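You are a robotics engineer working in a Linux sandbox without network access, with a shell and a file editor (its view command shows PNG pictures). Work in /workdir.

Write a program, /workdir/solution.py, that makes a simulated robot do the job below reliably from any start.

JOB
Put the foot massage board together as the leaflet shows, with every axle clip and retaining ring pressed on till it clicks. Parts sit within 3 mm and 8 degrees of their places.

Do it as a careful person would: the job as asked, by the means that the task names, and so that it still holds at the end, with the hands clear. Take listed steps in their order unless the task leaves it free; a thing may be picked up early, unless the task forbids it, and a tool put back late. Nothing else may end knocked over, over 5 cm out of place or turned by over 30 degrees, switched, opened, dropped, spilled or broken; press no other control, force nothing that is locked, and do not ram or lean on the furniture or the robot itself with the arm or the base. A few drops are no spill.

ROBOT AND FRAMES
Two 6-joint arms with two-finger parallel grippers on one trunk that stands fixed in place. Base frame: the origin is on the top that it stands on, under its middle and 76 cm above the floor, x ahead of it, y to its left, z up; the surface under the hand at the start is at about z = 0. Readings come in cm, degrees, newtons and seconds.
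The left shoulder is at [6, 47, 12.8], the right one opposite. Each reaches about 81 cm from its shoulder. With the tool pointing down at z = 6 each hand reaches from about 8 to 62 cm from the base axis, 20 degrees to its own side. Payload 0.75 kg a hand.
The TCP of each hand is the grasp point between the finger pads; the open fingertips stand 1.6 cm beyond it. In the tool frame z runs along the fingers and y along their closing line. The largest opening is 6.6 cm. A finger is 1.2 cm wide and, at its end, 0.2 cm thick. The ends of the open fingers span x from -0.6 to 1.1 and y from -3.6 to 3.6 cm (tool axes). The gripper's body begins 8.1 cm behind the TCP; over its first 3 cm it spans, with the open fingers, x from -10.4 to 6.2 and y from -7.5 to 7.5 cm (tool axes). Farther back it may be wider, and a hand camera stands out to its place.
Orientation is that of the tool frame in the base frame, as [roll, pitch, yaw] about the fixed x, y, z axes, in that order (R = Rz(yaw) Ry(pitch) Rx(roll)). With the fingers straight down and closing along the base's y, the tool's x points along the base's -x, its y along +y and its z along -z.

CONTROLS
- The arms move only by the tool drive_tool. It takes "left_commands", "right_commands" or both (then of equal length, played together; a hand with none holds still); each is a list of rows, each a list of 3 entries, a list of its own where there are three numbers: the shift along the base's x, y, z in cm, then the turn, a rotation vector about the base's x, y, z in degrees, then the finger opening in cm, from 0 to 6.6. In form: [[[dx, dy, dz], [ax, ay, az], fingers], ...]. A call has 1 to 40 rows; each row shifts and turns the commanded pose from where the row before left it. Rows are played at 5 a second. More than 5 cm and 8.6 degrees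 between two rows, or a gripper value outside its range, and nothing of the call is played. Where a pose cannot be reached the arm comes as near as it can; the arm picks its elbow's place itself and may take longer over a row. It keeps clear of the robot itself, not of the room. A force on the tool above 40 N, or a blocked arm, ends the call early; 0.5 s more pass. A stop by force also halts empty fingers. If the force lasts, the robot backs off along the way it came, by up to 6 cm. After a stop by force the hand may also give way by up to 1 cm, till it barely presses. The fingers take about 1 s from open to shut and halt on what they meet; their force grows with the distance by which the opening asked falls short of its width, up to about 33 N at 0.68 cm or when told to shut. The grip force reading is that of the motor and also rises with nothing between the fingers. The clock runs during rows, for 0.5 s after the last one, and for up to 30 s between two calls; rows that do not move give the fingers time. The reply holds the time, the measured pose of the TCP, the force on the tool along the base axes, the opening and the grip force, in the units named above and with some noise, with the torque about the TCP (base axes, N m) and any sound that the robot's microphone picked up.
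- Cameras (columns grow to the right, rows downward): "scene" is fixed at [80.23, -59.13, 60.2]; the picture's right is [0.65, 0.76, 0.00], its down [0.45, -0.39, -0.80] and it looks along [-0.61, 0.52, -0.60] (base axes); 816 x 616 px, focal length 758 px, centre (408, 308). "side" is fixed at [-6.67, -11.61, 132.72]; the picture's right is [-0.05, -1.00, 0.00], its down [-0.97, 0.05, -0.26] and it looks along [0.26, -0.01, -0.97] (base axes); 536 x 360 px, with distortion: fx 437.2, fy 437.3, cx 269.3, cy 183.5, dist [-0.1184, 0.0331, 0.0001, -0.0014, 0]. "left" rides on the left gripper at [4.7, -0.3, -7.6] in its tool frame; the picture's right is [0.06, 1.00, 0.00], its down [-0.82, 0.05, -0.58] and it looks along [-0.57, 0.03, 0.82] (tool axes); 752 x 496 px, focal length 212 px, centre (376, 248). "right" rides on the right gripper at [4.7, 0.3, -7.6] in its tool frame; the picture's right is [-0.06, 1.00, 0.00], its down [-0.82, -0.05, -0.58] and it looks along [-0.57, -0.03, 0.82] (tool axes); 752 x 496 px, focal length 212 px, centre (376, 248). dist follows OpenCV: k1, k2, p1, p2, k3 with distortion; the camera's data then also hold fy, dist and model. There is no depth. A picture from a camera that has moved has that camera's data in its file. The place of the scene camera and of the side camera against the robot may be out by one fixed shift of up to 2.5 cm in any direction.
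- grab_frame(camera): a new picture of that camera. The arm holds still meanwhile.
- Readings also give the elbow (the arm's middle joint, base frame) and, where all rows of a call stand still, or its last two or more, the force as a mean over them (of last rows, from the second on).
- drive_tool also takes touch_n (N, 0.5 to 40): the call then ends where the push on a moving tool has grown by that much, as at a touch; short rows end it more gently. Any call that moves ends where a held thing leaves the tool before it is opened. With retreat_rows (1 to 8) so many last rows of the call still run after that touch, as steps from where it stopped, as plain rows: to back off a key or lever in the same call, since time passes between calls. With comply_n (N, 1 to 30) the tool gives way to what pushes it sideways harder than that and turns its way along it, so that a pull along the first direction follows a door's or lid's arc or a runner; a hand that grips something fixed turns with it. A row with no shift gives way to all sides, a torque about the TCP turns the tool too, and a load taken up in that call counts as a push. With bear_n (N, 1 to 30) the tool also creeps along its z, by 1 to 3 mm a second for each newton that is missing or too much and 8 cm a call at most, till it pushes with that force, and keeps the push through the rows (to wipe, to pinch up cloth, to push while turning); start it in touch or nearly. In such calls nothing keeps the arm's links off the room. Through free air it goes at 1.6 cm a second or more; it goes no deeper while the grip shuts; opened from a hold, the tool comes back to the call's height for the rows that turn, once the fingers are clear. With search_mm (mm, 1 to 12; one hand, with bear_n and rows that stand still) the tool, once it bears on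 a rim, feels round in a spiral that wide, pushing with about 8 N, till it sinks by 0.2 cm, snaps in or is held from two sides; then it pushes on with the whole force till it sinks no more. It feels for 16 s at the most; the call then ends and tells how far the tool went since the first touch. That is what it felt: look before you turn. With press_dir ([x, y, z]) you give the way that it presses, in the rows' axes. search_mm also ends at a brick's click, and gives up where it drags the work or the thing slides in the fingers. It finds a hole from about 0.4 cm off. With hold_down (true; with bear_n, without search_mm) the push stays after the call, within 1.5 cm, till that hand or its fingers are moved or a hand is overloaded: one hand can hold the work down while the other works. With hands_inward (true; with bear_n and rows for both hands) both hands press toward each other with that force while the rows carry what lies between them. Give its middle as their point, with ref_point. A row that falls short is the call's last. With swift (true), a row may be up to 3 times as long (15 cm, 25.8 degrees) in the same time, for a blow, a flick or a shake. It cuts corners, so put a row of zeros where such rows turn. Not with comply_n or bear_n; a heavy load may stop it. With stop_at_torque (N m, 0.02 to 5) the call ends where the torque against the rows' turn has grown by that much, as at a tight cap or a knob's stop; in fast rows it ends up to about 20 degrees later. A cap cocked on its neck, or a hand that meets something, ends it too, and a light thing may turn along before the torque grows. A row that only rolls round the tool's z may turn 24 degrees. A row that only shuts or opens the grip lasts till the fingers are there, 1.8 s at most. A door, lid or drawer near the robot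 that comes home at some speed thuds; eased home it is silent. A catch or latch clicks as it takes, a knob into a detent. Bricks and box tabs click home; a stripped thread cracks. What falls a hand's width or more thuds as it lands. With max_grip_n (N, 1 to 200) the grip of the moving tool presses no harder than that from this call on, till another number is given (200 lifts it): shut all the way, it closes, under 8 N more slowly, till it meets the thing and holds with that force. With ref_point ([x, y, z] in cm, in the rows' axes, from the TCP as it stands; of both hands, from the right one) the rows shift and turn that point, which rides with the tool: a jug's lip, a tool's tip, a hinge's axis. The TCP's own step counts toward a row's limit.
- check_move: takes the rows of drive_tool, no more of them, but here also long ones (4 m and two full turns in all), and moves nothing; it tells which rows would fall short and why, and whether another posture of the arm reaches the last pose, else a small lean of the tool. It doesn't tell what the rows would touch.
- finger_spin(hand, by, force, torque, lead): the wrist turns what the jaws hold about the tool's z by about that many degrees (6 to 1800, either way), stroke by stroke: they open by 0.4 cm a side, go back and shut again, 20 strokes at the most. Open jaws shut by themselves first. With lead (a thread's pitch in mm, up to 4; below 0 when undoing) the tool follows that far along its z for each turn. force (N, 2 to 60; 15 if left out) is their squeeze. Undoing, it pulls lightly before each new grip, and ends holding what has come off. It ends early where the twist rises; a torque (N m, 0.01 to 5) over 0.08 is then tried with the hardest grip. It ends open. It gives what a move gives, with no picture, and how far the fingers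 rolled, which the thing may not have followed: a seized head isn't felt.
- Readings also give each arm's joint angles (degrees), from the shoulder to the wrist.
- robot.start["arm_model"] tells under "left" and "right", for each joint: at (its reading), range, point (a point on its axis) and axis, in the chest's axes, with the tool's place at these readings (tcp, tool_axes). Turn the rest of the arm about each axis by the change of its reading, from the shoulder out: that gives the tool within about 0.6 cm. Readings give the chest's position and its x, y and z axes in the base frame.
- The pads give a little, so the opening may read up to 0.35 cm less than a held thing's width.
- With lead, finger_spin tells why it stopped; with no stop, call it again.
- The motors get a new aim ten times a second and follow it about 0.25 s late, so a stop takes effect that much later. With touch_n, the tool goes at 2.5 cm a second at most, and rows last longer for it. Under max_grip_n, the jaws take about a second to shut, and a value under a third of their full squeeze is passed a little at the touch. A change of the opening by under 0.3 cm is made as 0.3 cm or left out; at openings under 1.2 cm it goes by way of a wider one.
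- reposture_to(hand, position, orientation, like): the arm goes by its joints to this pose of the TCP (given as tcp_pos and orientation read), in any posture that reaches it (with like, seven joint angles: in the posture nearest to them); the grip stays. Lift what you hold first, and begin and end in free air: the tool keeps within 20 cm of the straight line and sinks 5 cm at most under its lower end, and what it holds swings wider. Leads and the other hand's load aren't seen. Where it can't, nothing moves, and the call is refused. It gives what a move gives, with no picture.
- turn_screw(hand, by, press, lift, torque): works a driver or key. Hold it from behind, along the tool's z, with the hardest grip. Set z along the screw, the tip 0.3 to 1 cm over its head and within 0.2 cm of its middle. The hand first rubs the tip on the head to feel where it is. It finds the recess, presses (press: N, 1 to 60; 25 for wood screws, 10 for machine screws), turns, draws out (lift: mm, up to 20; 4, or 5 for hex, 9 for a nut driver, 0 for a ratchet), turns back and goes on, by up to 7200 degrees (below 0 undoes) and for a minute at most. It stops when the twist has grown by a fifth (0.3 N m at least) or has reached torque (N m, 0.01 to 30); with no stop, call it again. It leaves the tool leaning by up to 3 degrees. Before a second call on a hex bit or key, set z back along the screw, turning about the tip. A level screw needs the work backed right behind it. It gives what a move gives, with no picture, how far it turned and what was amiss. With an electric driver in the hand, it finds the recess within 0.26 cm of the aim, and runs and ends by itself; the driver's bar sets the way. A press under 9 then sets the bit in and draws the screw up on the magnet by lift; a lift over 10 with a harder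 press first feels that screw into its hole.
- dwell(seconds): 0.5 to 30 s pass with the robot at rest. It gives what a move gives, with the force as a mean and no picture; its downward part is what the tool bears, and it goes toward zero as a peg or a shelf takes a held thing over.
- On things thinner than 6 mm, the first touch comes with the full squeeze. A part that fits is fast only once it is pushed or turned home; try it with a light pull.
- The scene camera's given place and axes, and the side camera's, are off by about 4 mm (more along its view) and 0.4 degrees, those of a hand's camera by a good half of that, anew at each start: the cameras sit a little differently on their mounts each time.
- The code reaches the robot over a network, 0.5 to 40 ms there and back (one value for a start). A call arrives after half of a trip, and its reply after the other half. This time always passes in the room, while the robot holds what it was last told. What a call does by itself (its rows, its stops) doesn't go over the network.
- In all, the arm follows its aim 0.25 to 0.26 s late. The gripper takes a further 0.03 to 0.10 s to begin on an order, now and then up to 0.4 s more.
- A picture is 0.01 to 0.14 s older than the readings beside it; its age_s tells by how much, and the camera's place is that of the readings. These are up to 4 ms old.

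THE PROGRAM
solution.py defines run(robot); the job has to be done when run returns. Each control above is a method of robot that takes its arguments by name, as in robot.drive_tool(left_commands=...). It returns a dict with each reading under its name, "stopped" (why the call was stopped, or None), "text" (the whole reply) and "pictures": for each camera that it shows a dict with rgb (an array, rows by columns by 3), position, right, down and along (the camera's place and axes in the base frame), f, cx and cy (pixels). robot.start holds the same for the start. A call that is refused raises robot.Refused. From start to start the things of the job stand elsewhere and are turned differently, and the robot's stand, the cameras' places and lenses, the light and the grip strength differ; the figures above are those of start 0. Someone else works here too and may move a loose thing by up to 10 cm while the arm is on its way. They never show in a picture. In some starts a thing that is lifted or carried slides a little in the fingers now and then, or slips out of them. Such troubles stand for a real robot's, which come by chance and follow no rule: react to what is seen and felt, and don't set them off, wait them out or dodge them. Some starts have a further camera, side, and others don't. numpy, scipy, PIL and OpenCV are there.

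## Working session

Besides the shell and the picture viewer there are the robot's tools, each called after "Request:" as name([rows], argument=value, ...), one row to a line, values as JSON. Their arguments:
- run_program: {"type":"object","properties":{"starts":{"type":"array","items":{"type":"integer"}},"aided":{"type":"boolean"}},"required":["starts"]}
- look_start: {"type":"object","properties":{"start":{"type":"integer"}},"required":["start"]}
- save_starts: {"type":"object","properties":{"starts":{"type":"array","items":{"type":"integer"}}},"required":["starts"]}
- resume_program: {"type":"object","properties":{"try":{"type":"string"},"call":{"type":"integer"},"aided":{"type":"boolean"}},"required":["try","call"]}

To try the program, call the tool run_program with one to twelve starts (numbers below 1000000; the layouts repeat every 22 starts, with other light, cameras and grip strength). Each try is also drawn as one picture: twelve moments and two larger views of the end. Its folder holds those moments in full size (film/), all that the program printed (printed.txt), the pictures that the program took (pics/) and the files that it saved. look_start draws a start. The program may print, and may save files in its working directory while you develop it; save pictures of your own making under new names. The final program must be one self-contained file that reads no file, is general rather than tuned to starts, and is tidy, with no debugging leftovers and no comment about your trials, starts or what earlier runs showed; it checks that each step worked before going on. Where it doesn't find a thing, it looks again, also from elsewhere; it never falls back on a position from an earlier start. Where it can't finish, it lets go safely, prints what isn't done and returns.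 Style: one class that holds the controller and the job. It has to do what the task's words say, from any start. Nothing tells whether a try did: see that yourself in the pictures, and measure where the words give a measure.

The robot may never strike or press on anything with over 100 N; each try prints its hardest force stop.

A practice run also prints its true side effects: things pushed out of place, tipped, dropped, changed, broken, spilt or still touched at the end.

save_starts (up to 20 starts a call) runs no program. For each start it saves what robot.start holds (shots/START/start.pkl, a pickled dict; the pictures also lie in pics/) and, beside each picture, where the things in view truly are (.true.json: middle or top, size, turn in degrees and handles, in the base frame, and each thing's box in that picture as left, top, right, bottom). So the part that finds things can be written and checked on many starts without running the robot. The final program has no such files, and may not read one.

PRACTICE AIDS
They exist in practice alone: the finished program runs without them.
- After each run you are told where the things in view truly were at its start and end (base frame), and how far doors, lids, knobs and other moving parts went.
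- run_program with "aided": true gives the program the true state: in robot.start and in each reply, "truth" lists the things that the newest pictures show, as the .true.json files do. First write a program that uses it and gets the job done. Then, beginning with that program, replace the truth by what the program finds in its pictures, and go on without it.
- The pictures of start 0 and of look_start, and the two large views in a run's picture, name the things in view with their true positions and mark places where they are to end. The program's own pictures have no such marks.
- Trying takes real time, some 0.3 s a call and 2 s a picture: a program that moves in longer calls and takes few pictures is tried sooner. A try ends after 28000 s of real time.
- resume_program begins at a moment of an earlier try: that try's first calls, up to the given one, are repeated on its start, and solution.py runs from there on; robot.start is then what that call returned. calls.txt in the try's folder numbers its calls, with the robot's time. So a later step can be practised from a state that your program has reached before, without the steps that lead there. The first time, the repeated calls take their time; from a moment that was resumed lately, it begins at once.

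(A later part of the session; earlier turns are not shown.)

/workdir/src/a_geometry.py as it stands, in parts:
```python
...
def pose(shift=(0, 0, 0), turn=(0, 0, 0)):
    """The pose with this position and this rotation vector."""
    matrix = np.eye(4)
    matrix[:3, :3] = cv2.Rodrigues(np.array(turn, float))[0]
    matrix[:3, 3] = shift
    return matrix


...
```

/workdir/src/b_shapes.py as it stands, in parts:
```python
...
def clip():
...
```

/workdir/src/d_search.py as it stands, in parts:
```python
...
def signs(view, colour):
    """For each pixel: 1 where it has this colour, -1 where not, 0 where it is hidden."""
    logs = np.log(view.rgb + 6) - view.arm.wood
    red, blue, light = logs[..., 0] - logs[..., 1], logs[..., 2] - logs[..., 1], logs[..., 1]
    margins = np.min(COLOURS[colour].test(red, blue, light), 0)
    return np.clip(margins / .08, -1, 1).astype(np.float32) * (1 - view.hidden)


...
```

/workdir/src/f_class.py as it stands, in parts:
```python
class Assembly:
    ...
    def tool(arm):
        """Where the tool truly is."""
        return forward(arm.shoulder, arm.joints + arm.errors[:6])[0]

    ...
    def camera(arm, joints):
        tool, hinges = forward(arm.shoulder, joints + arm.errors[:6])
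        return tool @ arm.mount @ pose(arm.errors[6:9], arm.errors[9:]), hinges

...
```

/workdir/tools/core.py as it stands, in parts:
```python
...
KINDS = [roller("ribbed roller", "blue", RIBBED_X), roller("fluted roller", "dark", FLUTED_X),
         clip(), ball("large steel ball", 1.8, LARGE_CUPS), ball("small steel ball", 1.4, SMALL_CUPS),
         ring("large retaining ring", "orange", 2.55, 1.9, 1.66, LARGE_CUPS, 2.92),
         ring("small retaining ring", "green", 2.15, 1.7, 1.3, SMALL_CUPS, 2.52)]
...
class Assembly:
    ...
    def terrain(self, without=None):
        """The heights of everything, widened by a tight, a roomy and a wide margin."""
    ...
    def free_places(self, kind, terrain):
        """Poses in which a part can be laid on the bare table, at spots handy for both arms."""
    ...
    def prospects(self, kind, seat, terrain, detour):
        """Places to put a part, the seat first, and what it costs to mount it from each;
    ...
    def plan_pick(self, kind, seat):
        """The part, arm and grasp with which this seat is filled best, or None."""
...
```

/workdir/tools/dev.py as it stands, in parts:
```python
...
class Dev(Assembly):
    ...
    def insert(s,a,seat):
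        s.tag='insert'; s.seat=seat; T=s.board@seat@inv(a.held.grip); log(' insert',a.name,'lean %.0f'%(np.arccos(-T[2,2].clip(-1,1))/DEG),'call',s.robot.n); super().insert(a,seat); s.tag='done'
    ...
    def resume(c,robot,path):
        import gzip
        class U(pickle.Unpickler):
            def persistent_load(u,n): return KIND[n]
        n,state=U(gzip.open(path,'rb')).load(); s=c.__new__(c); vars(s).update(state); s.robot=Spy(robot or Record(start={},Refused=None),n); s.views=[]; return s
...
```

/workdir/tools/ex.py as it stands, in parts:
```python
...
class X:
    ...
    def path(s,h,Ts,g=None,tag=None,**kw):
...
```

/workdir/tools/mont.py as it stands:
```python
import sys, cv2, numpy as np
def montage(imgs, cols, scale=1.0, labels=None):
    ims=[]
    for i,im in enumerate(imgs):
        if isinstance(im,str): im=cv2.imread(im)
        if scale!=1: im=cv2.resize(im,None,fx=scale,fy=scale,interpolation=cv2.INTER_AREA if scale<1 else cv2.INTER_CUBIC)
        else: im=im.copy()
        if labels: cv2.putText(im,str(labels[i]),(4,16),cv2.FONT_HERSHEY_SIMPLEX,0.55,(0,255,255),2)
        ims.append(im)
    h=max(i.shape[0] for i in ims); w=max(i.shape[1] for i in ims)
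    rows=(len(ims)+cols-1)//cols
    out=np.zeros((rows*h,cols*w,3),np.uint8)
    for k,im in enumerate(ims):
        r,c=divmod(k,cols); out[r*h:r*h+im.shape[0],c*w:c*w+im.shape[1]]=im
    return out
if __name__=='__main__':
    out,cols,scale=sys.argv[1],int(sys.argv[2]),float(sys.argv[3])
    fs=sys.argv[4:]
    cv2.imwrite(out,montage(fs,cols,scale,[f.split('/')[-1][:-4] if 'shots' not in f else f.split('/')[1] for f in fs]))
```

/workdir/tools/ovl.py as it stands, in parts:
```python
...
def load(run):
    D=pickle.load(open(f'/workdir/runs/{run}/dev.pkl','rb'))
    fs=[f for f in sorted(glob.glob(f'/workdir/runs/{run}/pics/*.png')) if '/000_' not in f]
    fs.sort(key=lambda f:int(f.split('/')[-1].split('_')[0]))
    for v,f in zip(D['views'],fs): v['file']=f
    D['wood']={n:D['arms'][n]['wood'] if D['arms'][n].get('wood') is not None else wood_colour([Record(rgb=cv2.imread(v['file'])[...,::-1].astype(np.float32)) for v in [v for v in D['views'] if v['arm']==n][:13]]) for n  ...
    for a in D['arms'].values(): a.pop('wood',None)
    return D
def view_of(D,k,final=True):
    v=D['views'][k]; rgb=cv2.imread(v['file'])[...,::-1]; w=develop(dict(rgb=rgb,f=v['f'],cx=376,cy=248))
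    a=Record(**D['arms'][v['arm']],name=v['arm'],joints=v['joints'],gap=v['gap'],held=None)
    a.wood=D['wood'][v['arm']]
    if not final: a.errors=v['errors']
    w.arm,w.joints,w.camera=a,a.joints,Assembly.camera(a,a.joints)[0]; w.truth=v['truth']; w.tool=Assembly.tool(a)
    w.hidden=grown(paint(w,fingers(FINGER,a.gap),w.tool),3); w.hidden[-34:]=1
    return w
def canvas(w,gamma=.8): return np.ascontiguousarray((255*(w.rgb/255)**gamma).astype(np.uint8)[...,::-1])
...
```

```bash
cd /workdir && cat src/g_plan.py src/h_job.py tools/dev.py devsol.py build.sh
```

```text
    # ------------------------------------------------------------ planning

    def terrain(self, without=None):
        """The heights of everything, widened by a tight, a roomy and a wide margin."""
        heights = self.ground.copy()
        things = [(part.kind.solids, part.pose) for part in self.loose if part is not without]
        if self.boards:
            things += self.on_board() + [(FITTINGS + PLATE, self.board)]
        for solids, place in things:
            raise_map(heights, solids, place)
        return Record(tight=grown(heights, .2 / CELL), roomy=grown(heights, .6 / CELL),
                      wide=grown(heights, 1.4 / CELL))

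    def rate(self, arm, tools, width, terrain):
        """What each tool pose costs with jaws opened for this width; infinite if it cannot be."""
        costs = np.full(tools.shape[:-2], np.inf)
        usable = tools[..., 2, 2] < -np.cos(62 * DEG)
        for lift in (0, 4):
            usable[usable] = self.reaches(arm, pose(lift * Z) @ tools[usable])
        tools = tools[usable]
        points = apply(tools, hand_points(width + GRIP_ROOM))
        joints = self.solve(arm, tools) / DEG
        cost = ((np.arccos(np.clip(-tools[:, 2, 2], -1, 1)) / (25 * DEG)) ** 2
                + 2. * (headroom(points, terrain.roomy) < .1)
                + .4 * (joints[:, 5] / 120) ** 4 + (40 / joints[:, 2]) ** 4
                + self.random.uniform(0, .7 * self.setbacks, len(tools)))
        costs[usable] = np.where(headroom(points, terrain.tight) > .1, cost, np.inf)
        return costs

    def options(self, kind, place, terrain):
        """The cost and tool pose of each grasp on a part at this place, by arm and grasp."""
        tools = place @ kind.twins @ kind.grasps[:, None]
        costs = np.empty((2, *tools.shape[:2]))
        for number, arm in enumerate(self.arms):
            for width in set(kind.widths):
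                same = np.equal(kind.widths, width)
                costs[number, same] = self.rate(arm, tools[same], width, terrain)
        return costs.min(2), tools[np.arange(len(tools)), costs.argmin(2)]

    def free_places(self, kind, terrain):
        """Poses in which a part can be laid on the bare table, at spots handy for both arms."""
        room = cv2.distanceTransform(np.uint8(terrain.tight < .05), cv2.DIST_L2, 5) * CELL
        points = grid(2.).reshape(-1, 3)
        points = points[(abs(points[:, :2] - (28, 0)) < (18, 45)).all(1) & (room[cells(points)] > 3.5)]
        tools = np.tile(turns(Z, range(0, 360, 45)) @ DOWN, (len(points), 1, 1, 1))
        tools[..., :3, 3] = points[:, None] + 2 * Z
        costs = sum(np.minimum(self.rate(arm, tools, 3., terrain), 4).mean(1) for arm in self.arms)
        costs, places = costs - .3 * np.minimum(room[cells(points)], 7), []
        for _ in range(min(4, len(points))):
            spot = points[costs.argmin()]
            costs[norm(points - spot, axis=1) < 7] += 9
            places += [pose(spot, yaw * DEG * Z) @ rest
                       for rest, yaws in zip(kind.rests, kind.yaws) for yaw in yaws]
        return [place for place in places
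                if terrain.roomy[cells(apply(place, corners_of(kind)))].max() < .05]

    def prospects(self, kind, seat, terrain, detour):
        """Places to put a part, the seat first, and what it costs to mount it from each;
        also that cost for a part in hand, by arm and grasp. A detour lets it be gripped anew."""
        places = [pose(kind.drop * Z) @ self.board @ seat]
        places += self.free_places(kind, terrain) if detour else []
        costs = np.array([self.options(kind, place, terrain)[0] for place in places])
        values = np.r_[0, np.full(len(places) - 1, np.inf)]
        for _ in range(4):
            onward = (costs + values[:, None, None]).min(0)
            values[1:] = REGRASP + (costs[1:] + onward).min((1, 2))
        return Record(places=np.array(places), values=values, onward=onward)

    def plan_pick(self, kind, seat):
        """The part, arm and grasp with which this seat is filled best, or None."""
        best = Record(cost=np.inf)
        for detour in (False, True):
            for part in [part for part in self.loose if part.kind is kind]:
                terrain = self.terrain(part)
                costs, tools = self.options(kind, part.pose, terrain)
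                if costs.min() + detour * REGRASP < best.cost:
                    costs = costs + self.prospects(kind, seat, terrain, detour).onward
                    number, grasp = np.unravel_index(costs.argmin(), costs.shape)
                    if costs.min() < best.cost:
                        best = Record(cost=costs.min(), part=part, arm=self.arms[number],
                                      tool=tools[number, grasp], width=kind.widths[grasp])
        return best if np.isfinite(best.cost) else None

    def plan_put(self, arm, seat, aside):
        """Where the held part goes next: its pose, and whether that is the seat; or None."""
        held, terrain, best = arm.held, self.terrain(), Record(cost=np.inf)
        for detour in (False, True):
            if best.cost > REGRASP:
                outlook = self.prospects(held.kind, seat, terrain, detour)
                places = outlook.places[:, None] @ held.kind.twins
                costs = self.rate(arm, places @ inv(held.grip), held.width, terrain)
                costs += np.minimum(outlook.values, 50)[:, None]
                costs[0] += np.inf if aside else 0
                number, twin = np.unravel_index(costs.argmin(), costs.shape)
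                best = Record(cost=costs.min(), place=places[number, twin], seated=number == 0,
                              twin=held.kind.twins[twin])
        return best if np.isfinite(best.cost) else None

    # ------------------------------------------------------------ handling the parts

    def check_grip(self, arm):
        """Raises InterruptedError, with the hand empty and open, unless it still holds its part."""
        if not -.55 < arm.gap - arm.held.width < .3:
            name, arm.held, self.doubtful = arm.held.kind.name, None, True
            self.grip(arm, arm.gap + GRIP_ROOM)
            raise InterruptedError(f"the {name} is not in the fingers")

    def pick(self, plan):
        """Takes a loose part after a close look at it."""
        arm, part, kind = plan.arm, plan.part, plan.part.kind
        grip = inv(plan.tool) @ part.pose
        self.grip(arm, WIDEST)
        self.travel(arm, moved(plan.tool, way_out(plan.tool) * 5))
        view = self.photograph(arm)
        self.see_board(view)
        found = refit([view], kind, part.pose, .6, .1, part.tilt)
        if found.score < .4 or norm(found.change[:3]) > 1.3:
            raise InterruptedError(f"the {kind.name} is not where it was")
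        part.pose = found.pose
        tool = part.pose @ inv(grip)
        arm.opening = min(WIDEST, plan.width + GRIP_ROOM)
        self.settle(arm, moved(tool, way_out(tool) * 2.4), .12)
        if self.lower(arm, tool, way_out(tool)) > .35:
            raise InterruptedError(f"the fingers did not get down round the {kind.name}")
        self.settle(arm, tool, .12)
        grip = inv(self.tool(arm)) @ part.pose
        grip[1, 3] = 0
        self.grip(arm, 0)
        self.loose = [other for other in self.loose if other is not part]
        arm.held = Record(kind=kind, grip=grip, width=plan.width, tries=0)
        self.check_grip(arm)
        self.back_out(arm)
        self.check_grip(arm)
        self.see_held(self.photograph(arm))

    def let_go(self, arm):
        """Opens the fingers and takes them up and away."""
        self.grip(arm, arm.gap + GRIP_ROOM)
        arm.held = None
        self.back_out(arm)
        self.grip(arm, WIDEST)

    def lay_down(self, arm, place):
        """Sets the held part down on the table."""
        held = arm.held
        self.travel(arm, pose(3.5 * Z) @ place @ inv(held.grip))
        self.check_grip(arm)
        self.see_held(self.photograph(arm))
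        tool = place @ inv(held.grip)
        self.settle(arm, pose(1.2 * Z) @ tool, .15)
        if self.lower(arm, pose(-.15 * Z) @ tool) > .8:
            raise InterruptedError(f"the {held.kind.name} did not get down to the table")
        lying = moved(place, (self.tool(arm) @ held.grip - place)[:3, 3] * (1, 1, 0))
        self.loose.append(Record(kind=held.kind, pose=lying, tilt=held.kind.tips))
        self.let_go(arm)

    def insert(self, arm, seat):
        """Lines the held part up over its seat, lowers it, presses it home and lets it go."""
        held, kind = arm.held, arm.held.kind
        held.tries += 1
        tool = self.board @ seat @ inv(held.grip)
        self.travel(arm, pose((kind.entry + 2.4) * Z) @ tool)
        for lift, within in ((kind.entry + .5, .15), (kind.entry, .06)):
            self.check_grip(arm)
            view = self.photograph(arm)
            if not self.see_board(view):
                self.find_board(arm)
                raise InterruptedError("the board is not where it was")
            self.see_held(view)
            before, tool = tool, view.board @ seat @ inv(held.grip)
            if norm((tool - before)[:3, 3]) > 1.5:
                raise InterruptedError(f"the {kind.name} is not over its seat")
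            self.settle(arm, pose(lift * Z) @ tool, within)
        if self.lower(arm, pose(kind.drop * Z) @ tool) > .8:
            raise InterruptedError(f"the {kind.name} did not go down into its seat")
        if kind.clicks:
            self.press(arm)
        self.let_go(arm)

    def find_board(self, arm):
        """Looks for the board from above, round where it was."""
        middle = self.board[:3, 3] + PLATE_TOP * Z
        return any(self.see_board(view, search=True) for shift in (0 * X, 8 * Y, -8 * Y, -8 * X, 8 * X)
                   for view in self.look(arm, middle + shift, 28))

    def over_seat(self, kind, seat):
        """The best arm and tool pose for fingertips that rest on a seated part."""
        place, terrain = self.board @ seat, self.terrain()
        tips = grasps((0, 10, -10, 20, -20, 30, -30), FINGER_END) if kind.clicks else kind.grasps
        tools = (place @ pose(kind.top * Z) @ kind.twins @ tips[:, None]).reshape(-1, 4, 4)
        costs = np.array([self.rate(arm, pose(.3 * Z) @ tools, kind.press_gap, terrain) for arm in self.arms])
        number, best = np.unravel_index(costs.argmin(), costs.shape)
        if np.isinf(costs.min()):
            raise InterruptedError(f"the {kind.name} is out of reach")
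        return self.arms[number], tools[best]

    def press_home(self, kind, seat):
        """Presses with the fingertips on a part that sits loosely on its seat."""
        arm, tool = self.over_seat(kind, seat)
        from_board = inv(self.board) @ tool
        self.travel(arm, pose(4 * Z) @ tool)
        view = self.photograph(arm)
        if not self.see_board(view):
            raise InterruptedError("the board is not where it was")
        tool = view.board @ from_board
        self.grip(arm, kind.press_gap)
        self.settle(arm, pose(1.2 * Z) @ tool, .06)
        self.lower(arm, tool)
        self.press(arm)
        self.back_out(arm)
        self.grip(arm, WIDEST)

    def recover(self):
        """Takes the hands up after a step that went wrong."""
        self.setbacks += 1
        for arm in self.arms:
            with suppress(InterruptedError):
                if not arm.parked:
                    self.back_out(arm, 4)
            with suppress(InterruptedError):
                if arm.held:
                    self.check_grip(arm)
        self.doubtful |= not self.holder()

    def holder(self):
        return next((arm for arm in self.arms if arm.held), None)

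    # ------------------------------------------------------------ the job

    def advance(self, kind, seat):
        """Takes the next step towards filling a seat; true once it is filled."""
        clicks = self.clicks
        if not self.holder():
            if self.doubtful or not any(part.kind is kind for part in self.loose):
                self.look_again()
            plan = self.plan_pick(kind, seat)
            if plan is None:
                raise InterruptedError(f"no {kind.name} is in sight and in reach")
            self.pick(plan)
        arm = self.holder()
        plan = self.plan_put(arm, seat, aside=arm.held.tries >= 2) or self.plan_put(arm, seat, False)
        if plan is None:
            raise InterruptedError(f"there is no way to put the {kind.name} down")
        if not plan.seated:
            self.lay_down(arm, plan.place)
            return False
        self.insert(arm, seat @ plan.twin)
        if self.clicks == clicks and not self.see_seated(self.photograph(arm), kind, seat):
            raise InterruptedError(f"the {kind.name} does not sit in its seat")
        for _ in range(3):
            if kind.clicks and self.clicks == clicks:
                self.press_home(kind, seat)
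        if kind.clicks and self.clicks == clicks:
            raise InterruptedError(f"the {kind.name} did not click")
        return True

    def mount(self, kind, number):
        """Fills one seat; gives the reason if it cannot."""
        self.setbacks, reason = 0, "too many steps"
        for _ in range(ATTEMPTS):
            try:
                if self.advance(kind, kind.seats[number]):
                    self.mounted.append((kind, number))
                    return None
            except InterruptedError as error:
                reason = self.note(error)
                self.recover()
        return reason

    def note(self, error):
        return str(error)

    def run(self):
        steps = [(kind, number) for kind in KINDS for number in range(len(kind.seats))]
        reason = None if self.survey() else "the board was not found"
        while steps and not reason:
            reason = self.mount(*steps[0])
            steps = steps if reason else steps[1:]
        for arm in self.arms:
            self.park(arm)
        if steps:
            print(f"Not done ({reason}): " + ", ".join(kind.name for kind, _ in steps))


def run(robot):
    Assembly(robot).run()
"""instrumentation for practice runs"""
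import pickle, time, numpy as np, copy, builtins, os, traceback
import core
from core import *
np.set_printoptions(suppress=True,linewidth=200,precision=2)
def log(*a):
    with open('log.txt','a') as f: builtins.print(*a,file=f)
KIND={k.name:k for k in KINDS}
class Spy:
    def __init__(s,r,n=0): s.r=r; s.start=r.start; s.Refused=r.Refused; s.n=n; s.truth=r.start.get('truth'); s.last=r.start; s.pic=None; s.time=0
    def __getattr__(s,name):
        f=getattr(s.r,name)
        def call(**k):
            out=f(**k); s.n+=1
            if name=='grab_frame': s.truth=out.get('truth'); s.pic=out['pictures'][k['camera']]
            else: s.last=out; s.time=out.get('time',s.time)
            lines=[l for l in out['text'].split('\n') if not l.startswith(('time','left_','right_','chest','left joints','right joints','truth','stops so far'))]
            if name=='grab_frame': lines=[l for l in lines if 'heard' in l]
            if lines: log('   [call %d]'%s.n,' | '.join(lines)[:300])
            return out
        return call
def true_pose(t): return pose(t['centre'],t['yaw']*DEG*Z)
_fit=core.fit
FITS=[]
def spyfit(views,layers,*a,**k):
    f=_fit(views,layers,*a,**k); FITS.append(f); del FITS[:-20]; return f
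core.fit=spyfit
def fs(f): return '%.2f n%d'%(f.score,f.edges)+(' h%.2f %s %s'%(f.halo,f.change[:3],f.change[3:]/DEG) if f.edges else '')
class Dev(Assembly):
    def __init__(s,robot):
        super().__init__(Spy(robot)); s.views=[]; s.tag=None
    def photograph(s,arm):
        v=super().photograph(arm); v.k=len(s.views); v.truth=s.robot.truth
        s.views.append(dict(n=s.robot.n,arm=arm.name,joints=v.joints,gap=arm.gap,truth=s.robot.truth,camera=v.camera,errors=arm.errors.copy(),tool=s.tool(arm),f=v.f,held=arm.held and (arm.held.kind.name,arm.held.grip.copy()),
            board=s.board if s.boards else None,mounted=[(k.name,n) for k,n in s.mounted],loose=[(p.kind.name,p.pose) for p in s.loose],tag=s.tag))
        return v
    def rel(s,kind,seat):
        T=s.robot.truth or []
        b=[t for t in T if t['name']=='massage board']; c=[t for t in T if t['name']==kind.name]
        if not b or not c: return ''
        B=pose((*b[0]['centre'][:2],0),b[0]['yaw']*DEG*Z); t=min(c,key=lambda t:norm((B@seat)[:3,3]-t['centre']))
        return 'TRUE %s yaw %.0f tilt %s'%(apply(inv(B),np.array(t['centre']))[0]-seat[:3,3],(t['yaw']-b[0]['yaw']+90)%180-90,t['tilt'])
    def see_board(s,v,search=False):
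        m=s.misfit; n=len(s.boards); r=super().see_board(v,search)
        if not r or len(s.boards)!=n or s.misfit-m>15 or s.tag in('sweep','study'): log('  v%d board'%v.k,r,fs(FITS[-1])[:10],'epochs',len(s.boards),'dmisfit %.1f'%(s.misfit-m),s.boards[-1]*(1,1,1/DEG) if len(s.boards)!=n else '')
        return r
    def find_mount(s,a,V): super().find_mount(a,V); log('mount',a.name,fs(FITS[-1]))
    def sweep(s,a,x): s.tag='sweep'; return super().sweep(a,x)
    def study_board(s,a): s.tag='study'; r=super().study_board(a); log('errors',a.name,a.errors[:6]/DEG,a.errors[6:9],a.errors[9:]/DEG); return r
    def take_stock(s,V):
        super().take_stock(V); log('stock',len(s.loose),'call',s.robot.n)
        for p in s.loose: log('    %.2f'%p.score,p.kind.name,p.pose[:3,3],'up',p.pose[2,:3])
        s.grounds=getattr(s,'grounds',[])+[s.ground.astype(np.float16)]
    def see_held(s,v):
        g=v.arm.held.grip; super().see_held(v); k=v.arm.held.kind
        log('  v%d held'%v.k,fs(FITS[-1]) if k.colour!='steel' else '','gap',v.arm.gap,s.rel(k,s.seat) if s.tag=='insert' else '')
    def see_seated(s,v,k,seat): r=super().see_seated(v,k,seat); log('  v%d seated'%v.k,r,fs(FITS[-1]) if k.colour!='steel' else '',s.rel(k,seat)); return r
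    def pick(s,p):
        s.tag='pick'; log(' pick',p.arm.name,p.part.pose[:3,3],'cost %.2f lean %.0f w%.1f'%(p.cost,np.arccos(-p.tool[2,2].clip(-1,1))/DEG,p.width),'call',s.robot.n); super().pick(p)
    def lay_down(s,a,P): s.tag='lay'; log(' lay',P[:3,3],'up',P[2,:3],'call',s.robot.n); super().lay_down(a,P)
    def insert(s,a,seat):
        s.tag='insert'; s.seat=seat; T=s.board@seat@inv(a.held.grip); log(' insert',a.name,'lean %.0f'%(np.arccos(-T[2,2].clip(-1,1))/DEG),'call',s.robot.n); super().insert(a,seat); s.tag='done'
    def press_home(s,k,seat): s.tag='home'; log(' press_home call',s.robot.n); super().press_home(k,seat)
    def settle(s,arm,goal,w):
        n=s.robot.n; e0=between(s.tool(arm),goal)[:3]; super().settle(arm,goal,w); e=between(s.tool(arm),goal)
        if s.robot.n-n>7: log('  settle',s.robot.n-n,e0,e[:3],e[3:]/DEG)
    def nudge(s,arm,goal,onward=(0,0,0)):
        super().nudge(arm,goal,onward); s.trace.append(np.r_[(s.tool(arm)-moved(goal,onward))[:3,3],arm.push])
    trace=[]
    def lower(s,arm,goal,way=Z):
        s.trace=[]; r=super().lower(arm,goal,way); t=np.array(s.trace).reshape(-1,4); log('  lower left %.2f'%r,'side',np.round(norm(t[:,:2],axis=1)*10,1),'push',np.round(t[:,3]).astype(int)); return r
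    def command(s,arm,aims,rest):
        super().command(arm,aims,rest)
        if getattr(s,'pressing',None) is not None: s.pressing.append(np.r_[s.tool(arm)[:3,3],s.robot.last[arm.name+'_contact_force']])
    def press(s,arm):
        s.pressing=[]; P=s.tool(arm)[:3,3]
        try: super().press(arm)
        finally: t=np.array(s.pressing).reshape(-1,6); s.pressing=None
        log('  press',np.round(t[:,5]).astype(int),'moved',t[-2:,:3][0]-P,'F',t[-2:,3:][0])
    def note(s,e): log(' !! SETBACK',e,'call',s.robot.n); return super().note(e)
    def mount(s,k,n):
        log('##',k.name,n,'t=%.0f'%s.robot.time); s.checkpoint('%d_%d'%([q is k for q in KINDS].index(True),n)); return super().mount(k,n)
    def dump(s):
        pickle.dump(dict(views=s.views,arms={a.name:dict(shoulder=a.shoulder,mount=a.mount,errors=a.errors,wood=a.wood) for a in s.arms},boards=s.boards,sightings=s.sightings,grounds=getattr(s,'grounds',[])),open('dev.pkl','wb'))
    def checkpoint(s,name):
        class P(pickle.Pickler):
            def persistent_id(p,o): return o.name if any(o is k for k in KINDS) else None
        import gzip
        with gzip.open(f'ck_{name}.pkl','wb',1) as f: P(f).dump((s.robot.n,{k:v for k,v in vars(s).items() if k not in('robot','views','grounds')}))
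        log('   ck',name,'call',s.robot.n)
    @classmethod
    def resume(c,robot,path):
        import gzip
        class U(pickle.Unpickler):
            def persistent_load(u,n): return KIND[n]
        n,state=U(gzip.open(path,'rb')).load(); s=c.__new__(c); vars(s).update(state); s.robot=Spy(robot or Record(start={},Refused=None),n); s.views=[]; return s
def run(robot):
    d=Dev(robot)
    try: d.run()
    except Exception: log(traceback.format_exc()); raise
    finally: d.dump(); log('END calls',d.robot.n,'mounted',len(d.mounted),'cpu %.0f'%time.process_time())
import sys; sys.path.insert(0,'/workdir/tools')
from dev import run
#!/bin/sh
cd /workdir && cat src/*.py > tools/core.py && python -c "import sys; sys.path.insert(0,'tools'); import core"
```

```bash
cd /workdir && cat tools/ovl.py /tmp/gr.py | head -80; cat > /tmp/d1.py <<'E'
import sys,os; sys.path.insert(0,'/workdir/tools'); os.chdir('/tmp')
from dev import *
s=Dev.resume(None,'/workdir/runs/013_start8/ck_2_0.pkl')
k=KINDS[2]; seat=k.seats[0]
print(s.boards)
p=s.plan_pick(k,seat); print(p.cost,p.arm.name,p.width,p.part.pose[:3,3]); print(p.tool)
t=s.terrain(p.part)
print(len(s.free_places(k,t)))
o=s.prospects(k,seat,t,False); print(o.onward)
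o=s.prospects(k,seat,t,True); print(o.onward)
h=t.tight
img=np.uint8(np.clip(np.sqrt(h/20),0,1)*255); img=cv2.applyColorMap(img,cv2.COLORMAP_JET)[::-1,::-1]
cv2.imwrite('/tmp/map.png',cv2.resize(img,None,fx=1.6,fy=1.6,interpolation=cv2.INTER_NEAREST))
E
python /tmp/d1.py
```

```text
import sys,pickle,glob; sys.path.insert(0,'/workdir/tools')
from dev import *
from mont import montage
def load(run):
    D=pickle.load(open(f'/workdir/runs/{run}/dev.pkl','rb'))
    fs=[f for f in sorted(glob.glob(f'/workdir/runs/{run}/pics/*.png')) if '/000_' not in f]
    fs.sort(key=lambda f:int(f.split('/')[-1].split('_')[0]))
    for v,f in zip(D['views'],fs): v['file']=f
    D['wood']={n:D['arms'][n]['wood'] if D['arms'][n].get('wood') is not None else wood_colour([Record(rgb=cv2.imread(v['file'])[...,::-1].astype(np.float32)) for v in [v for v in D['views'] if v['arm']==n][:13]]) for n in('left','right') if any(v['arm']==n for v in D['views'])}
    for a in D['arms'].values(): a.pop('wood',None)
    return D
def view_of(D,k,final=True):
    v=D['views'][k]; rgb=cv2.imread(v['file'])[...,::-1]; w=develop(dict(rgb=rgb,f=v['f'],cx=376,cy=248))
    a=Record(**D['arms'][v['arm']],name=v['arm'],joints=v['joints'],gap=v['gap'],held=None)
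    a.wood=D['wood'][v['arm']]
    if not final: a.errors=v['errors']
    w.arm,w.joints,w.camera=a,a.joints,Assembly.camera(a,a.joints)[0]; w.truth=v['truth']; w.tool=Assembly.tool(a)
    w.hidden=grown(paint(w,fingers(FINGER,a.gap),w.tool),3); w.hidden[-34:]=1
    return w
def canvas(w,gamma=.8): return np.ascontiguousarray((255*(w.rgb/255)**gamma).astype(np.uint8)[...,::-1])
def wire(im,w,solids,T,col=(0,255,0),k=1,o=(0,0)):
    for body in silhouette(w,solids,T):
        for ring in body: cv2.polylines(im,[np.round(((project(w,ring)-o+.5)*k-.5)*8).astype(np.int32)],True,col,1,cv2.LINE_AA,3)
    return im
def zoom(w,P,half,size=360,gamma=.8):
    c=project(w,apply(inv(w.camera),np.array(P,float))[0]); d=norm(w.camera[:3,3]-P); r=max(8,int(half*w.f/d*1.15)); o=np.round(c).astype(int)-r
    im=cv2.copyMakeBorder(canvas(w,gamma),400,400,400,400,cv2.BORDER_CONSTANT)[o[1]+400:o[1]+400+2*r,o[0]+400:o[0]+400+2*r]
    return cv2.resize(im,(size,size),interpolation=cv2.INTER_CUBIC),size/(2*r),o
import sys,time; sys.path.insert(0,'tools')
from ovl import *
def showmap(G,marks=()):
    im=cv2.applyColorMap(np.uint8(np.clip(np.sqrt(G/20),0,1)*255),cv2.COLORMAP_JET)
    for P in marks: r,c=cells(np.array(P,float)); cv2.circle(im,(int(c),int(r)),3,(255,255,255),-1)
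    return np.ascontiguousarray(im[::-1,::-1])
if __name__=='__main__':
  ims=[]
  for s in map(int,sys.argv[1:]):
    D=load('011_start%d'%s); t0=time.time()
    V=[view_of(D,k) for k,v in enumerate(D['views']) if v['tag'] in('board','raster') and (v['arm']=='right' or v['tool'][1,3]>10)]
    parts=[]
    for kd in KINDS:
        W=[w for w in V if (w.arm.name=='right')==(kd.colour in('steel','orange','green'))]
        parts+=sorted([identify(W,kd,P,(.9,)) for P in blobs(W,kd)[:len(kd.seats)+2]],key=lambda p:-p.score)[:len(kd.seats)]
    x,y,a=D['boards'][0]
    known=[(p.kind.solids,p.pose) for p in parts]+[(FITTINGS+PLATE,pose((x,y,0),a*Z))]
    t1=time.time(); G=map_ground(V,known); print(t1-t0,time.time()-t1)
    latch=[t['centre'] for t in V[8].truth if 'latch' in t['name']]
    ims.append(showmap(G,[p.pose[:3,3] for p in parts]+latch))
  cv2.imwrite('/tmp/a.png',montage(ims,2))
[array([ 30.25, -11.91,  -1.6 ])]
3.7935864928439993 right 3.1 [21.3  10.79  1.54]
[[ 0.01 -1.   -0.01 21.31]
 [-0.99 -0.01  0.17 10.72]
 [-0.17  0.01 -0.99  2.79]
 [ 0.    0.    0.    1.  ]]
288
[[ inf  inf  inf  inf  inf  inf  inf  inf  inf  inf  inf  inf  inf  inf  inf  inf  inf  inf  inf  inf  inf  inf  inf  inf  inf  inf  inf  inf  inf  inf  inf  inf  inf  inf  inf  inf  inf  inf  inf
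   inf  inf  inf  inf  inf  inf  inf  inf  inf  inf  inf  inf  inf  inf  inf  inf  inf  inf  inf  inf  inf  inf  inf  inf  inf  inf  inf  inf  inf  inf  inf  inf  inf]
 [ inf  inf  inf  inf  inf  inf  inf  inf  inf  inf  inf  inf  inf  inf  inf  inf  inf  inf  inf  inf  inf  inf  inf  inf  inf  inf  inf  inf  inf  inf  inf  inf  inf  inf  inf 3.18  inf  inf  inf
   inf  inf  inf  inf  inf  inf  inf  inf  inf  inf  inf  inf  inf  inf  inf  inf  inf  inf  inf  inf  inf  inf  inf  inf  inf  inf  inf  inf  inf  inf  inf  inf  inf]]
[[ 5.95  6.16  6.65  7.47  8.58   inf   inf 15.85 15.37 15.2  15.35 15.83 16.63 18.22 27.27 26.03 25.19 24.71 24.55 24.71 25.19 25.96 27.07   inf   inf 15.84 15.35 15.19 15.35 15.83 16.63 10.11
   8.47  7.32  6.53  6.07  5.96  6.17  6.65  7.45  8.57 17.98 16.58 15.78 15.31 15.15 15.31 15.78 16.62 17.79 19.27 25.87 25.1  24.65 24.49 24.66 25.15 25.98 19.48 17.9  16.69 15.85 15.32 15.15
  15.31 15.78 16.58 10.17  8.63  7.37  6.55  6.09]
 [ 5.87  6.04  6.53  7.34  8.44   inf   inf 15.99 15.58 15.45 15.61 16.11 16.93 17.99 27.22 26.07 25.21 24.72 24.55 24.65 25.09 25.93 27.09   inf   inf 15.92 15.51 15.37 15.56 16.07 16.89 10.34
   8.61  7.3   6.5   3.18  5.89  6.05  6.53  7.34  8.45 17.92 16.69 15.89 15.4  15.25 15.41 15.91 16.72 17.86 19.33 25.84 25.04 24.56 24.41 24.58 25.07 25.89 19.45 17.84 16.61 15.84 15.43 15.34
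  15.5  15.99 16.79 10.36  8.72  7.41  6.57  6.07]]
```

View /tmp/map.png

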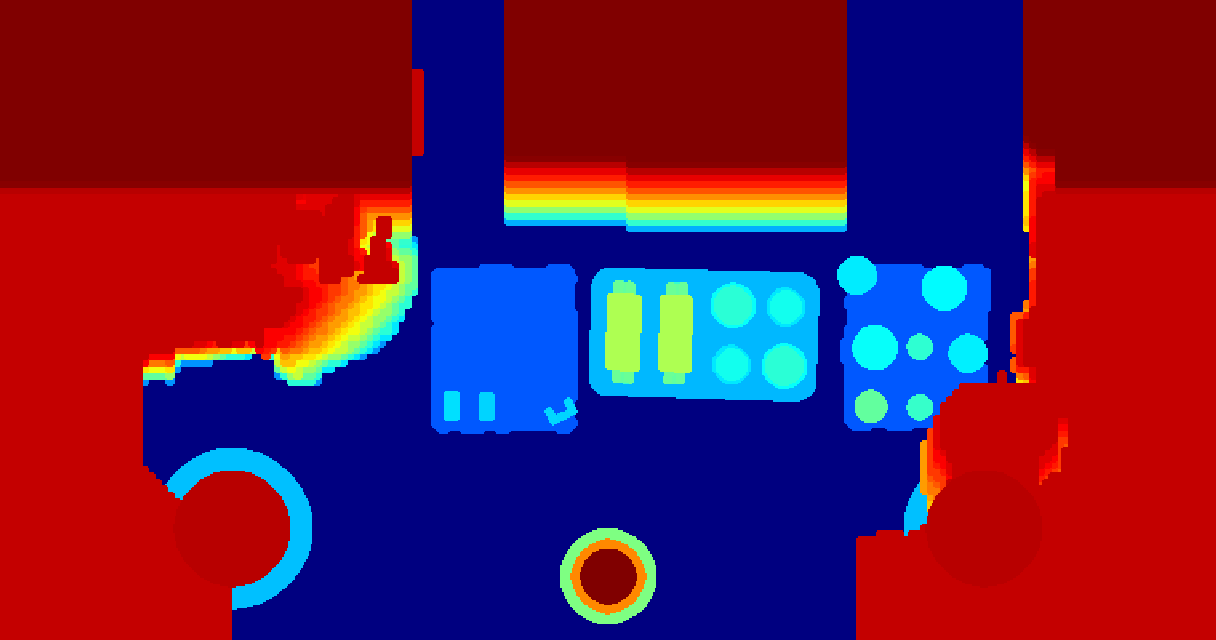

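```bash
cd /workdir && cat tools/mont.py; cat > /tmp/d2.py <<'E'
import sys,os; sys.path.insert(0,'/workdir/tools'); os.chdir('/tmp')
from ovl import *
D=load('013_start8')
ims=[]
for k in (7,8,9,10,0,1):
    w=view_of(D,k); im=canvas(w); wood=signs(w,'wood')>0
    im2=im.copy(); im2[~wood]=im2[~wood]//2+np.uint8([100,0,100])
    print(k,w.camera[:3,3],w.camera[:3,2],w.tool[:3,3])
    ims.append(im2)
cv2.imwrite('/tmp/a.png',montage(ims,2))
E
python /tmp/d2.py
```

```text
import sys, cv2, numpy as np
def montage(imgs, cols, scale=1.0, labels=None):
    ims=[]
    for i,im in enumerate(imgs):
        if isinstance(im,str): im=cv2.imread(im)
        if scale!=1: im=cv2.resize(im,None,fx=scale,fy=scale,interpolation=cv2.INTER_AREA if scale<1 else cv2.INTER_CUBIC)
        else: im=im.copy()
        if labels: cv2.putText(im,str(labels[i]),(4,16),cv2.FONT_HERSHEY_SIMPLEX,0.55,(0,255,255),2)
        ims.append(im)
    h=max(i.shape[0] for i in ims); w=max(i.shape[1] for i in ims)
    rows=(len(ims)+cols-1)//cols
    out=np.zeros((rows*h,cols*w,3),np.uint8)
    for k,im in enumerate(ims):
        r,c=divmod(k,cols); out[r*h:r*h+im.shape[0],c*w:c*w+im.shape[1]]=im
    return out
if __name__=='__main__':
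    out,cols,scale=sys.argv[1],int(sys.argv[2]),float(sys.argv[3])
    fs=sys.argv[4:]
    cv2.imwrite(out,montage(fs,cols,scale,[f.split('/')[-1][:-4] if 'shots' not in f else f.split('/')[1] for f in fs]))
7 [ 30.8  -54.85  31.51] [ 0.07  0.55 -0.83] [ 31.3  -50.8   23.89]
8 [ 30.81 -45.7   31.67] [ 0.07  0.55 -0.83] [ 31.24 -41.59  24.07]
9 [ 30.74 -36.56  31.69] [ 0.09  0.56 -0.82] [ 31.39 -32.38  24.15]
10 [ 30.6  -27.66  31.75] [ 0.08  0.56 -0.82] [ 31.17 -23.5   24.19]
0 [31.18 55.29 31.32] [-0.   -0.59 -0.81] [30.88 50.5  24.17]
1 [31.19 46.37 31.33] [-0.   -0.59 -0.81] [30.89 41.62 24.16]
```

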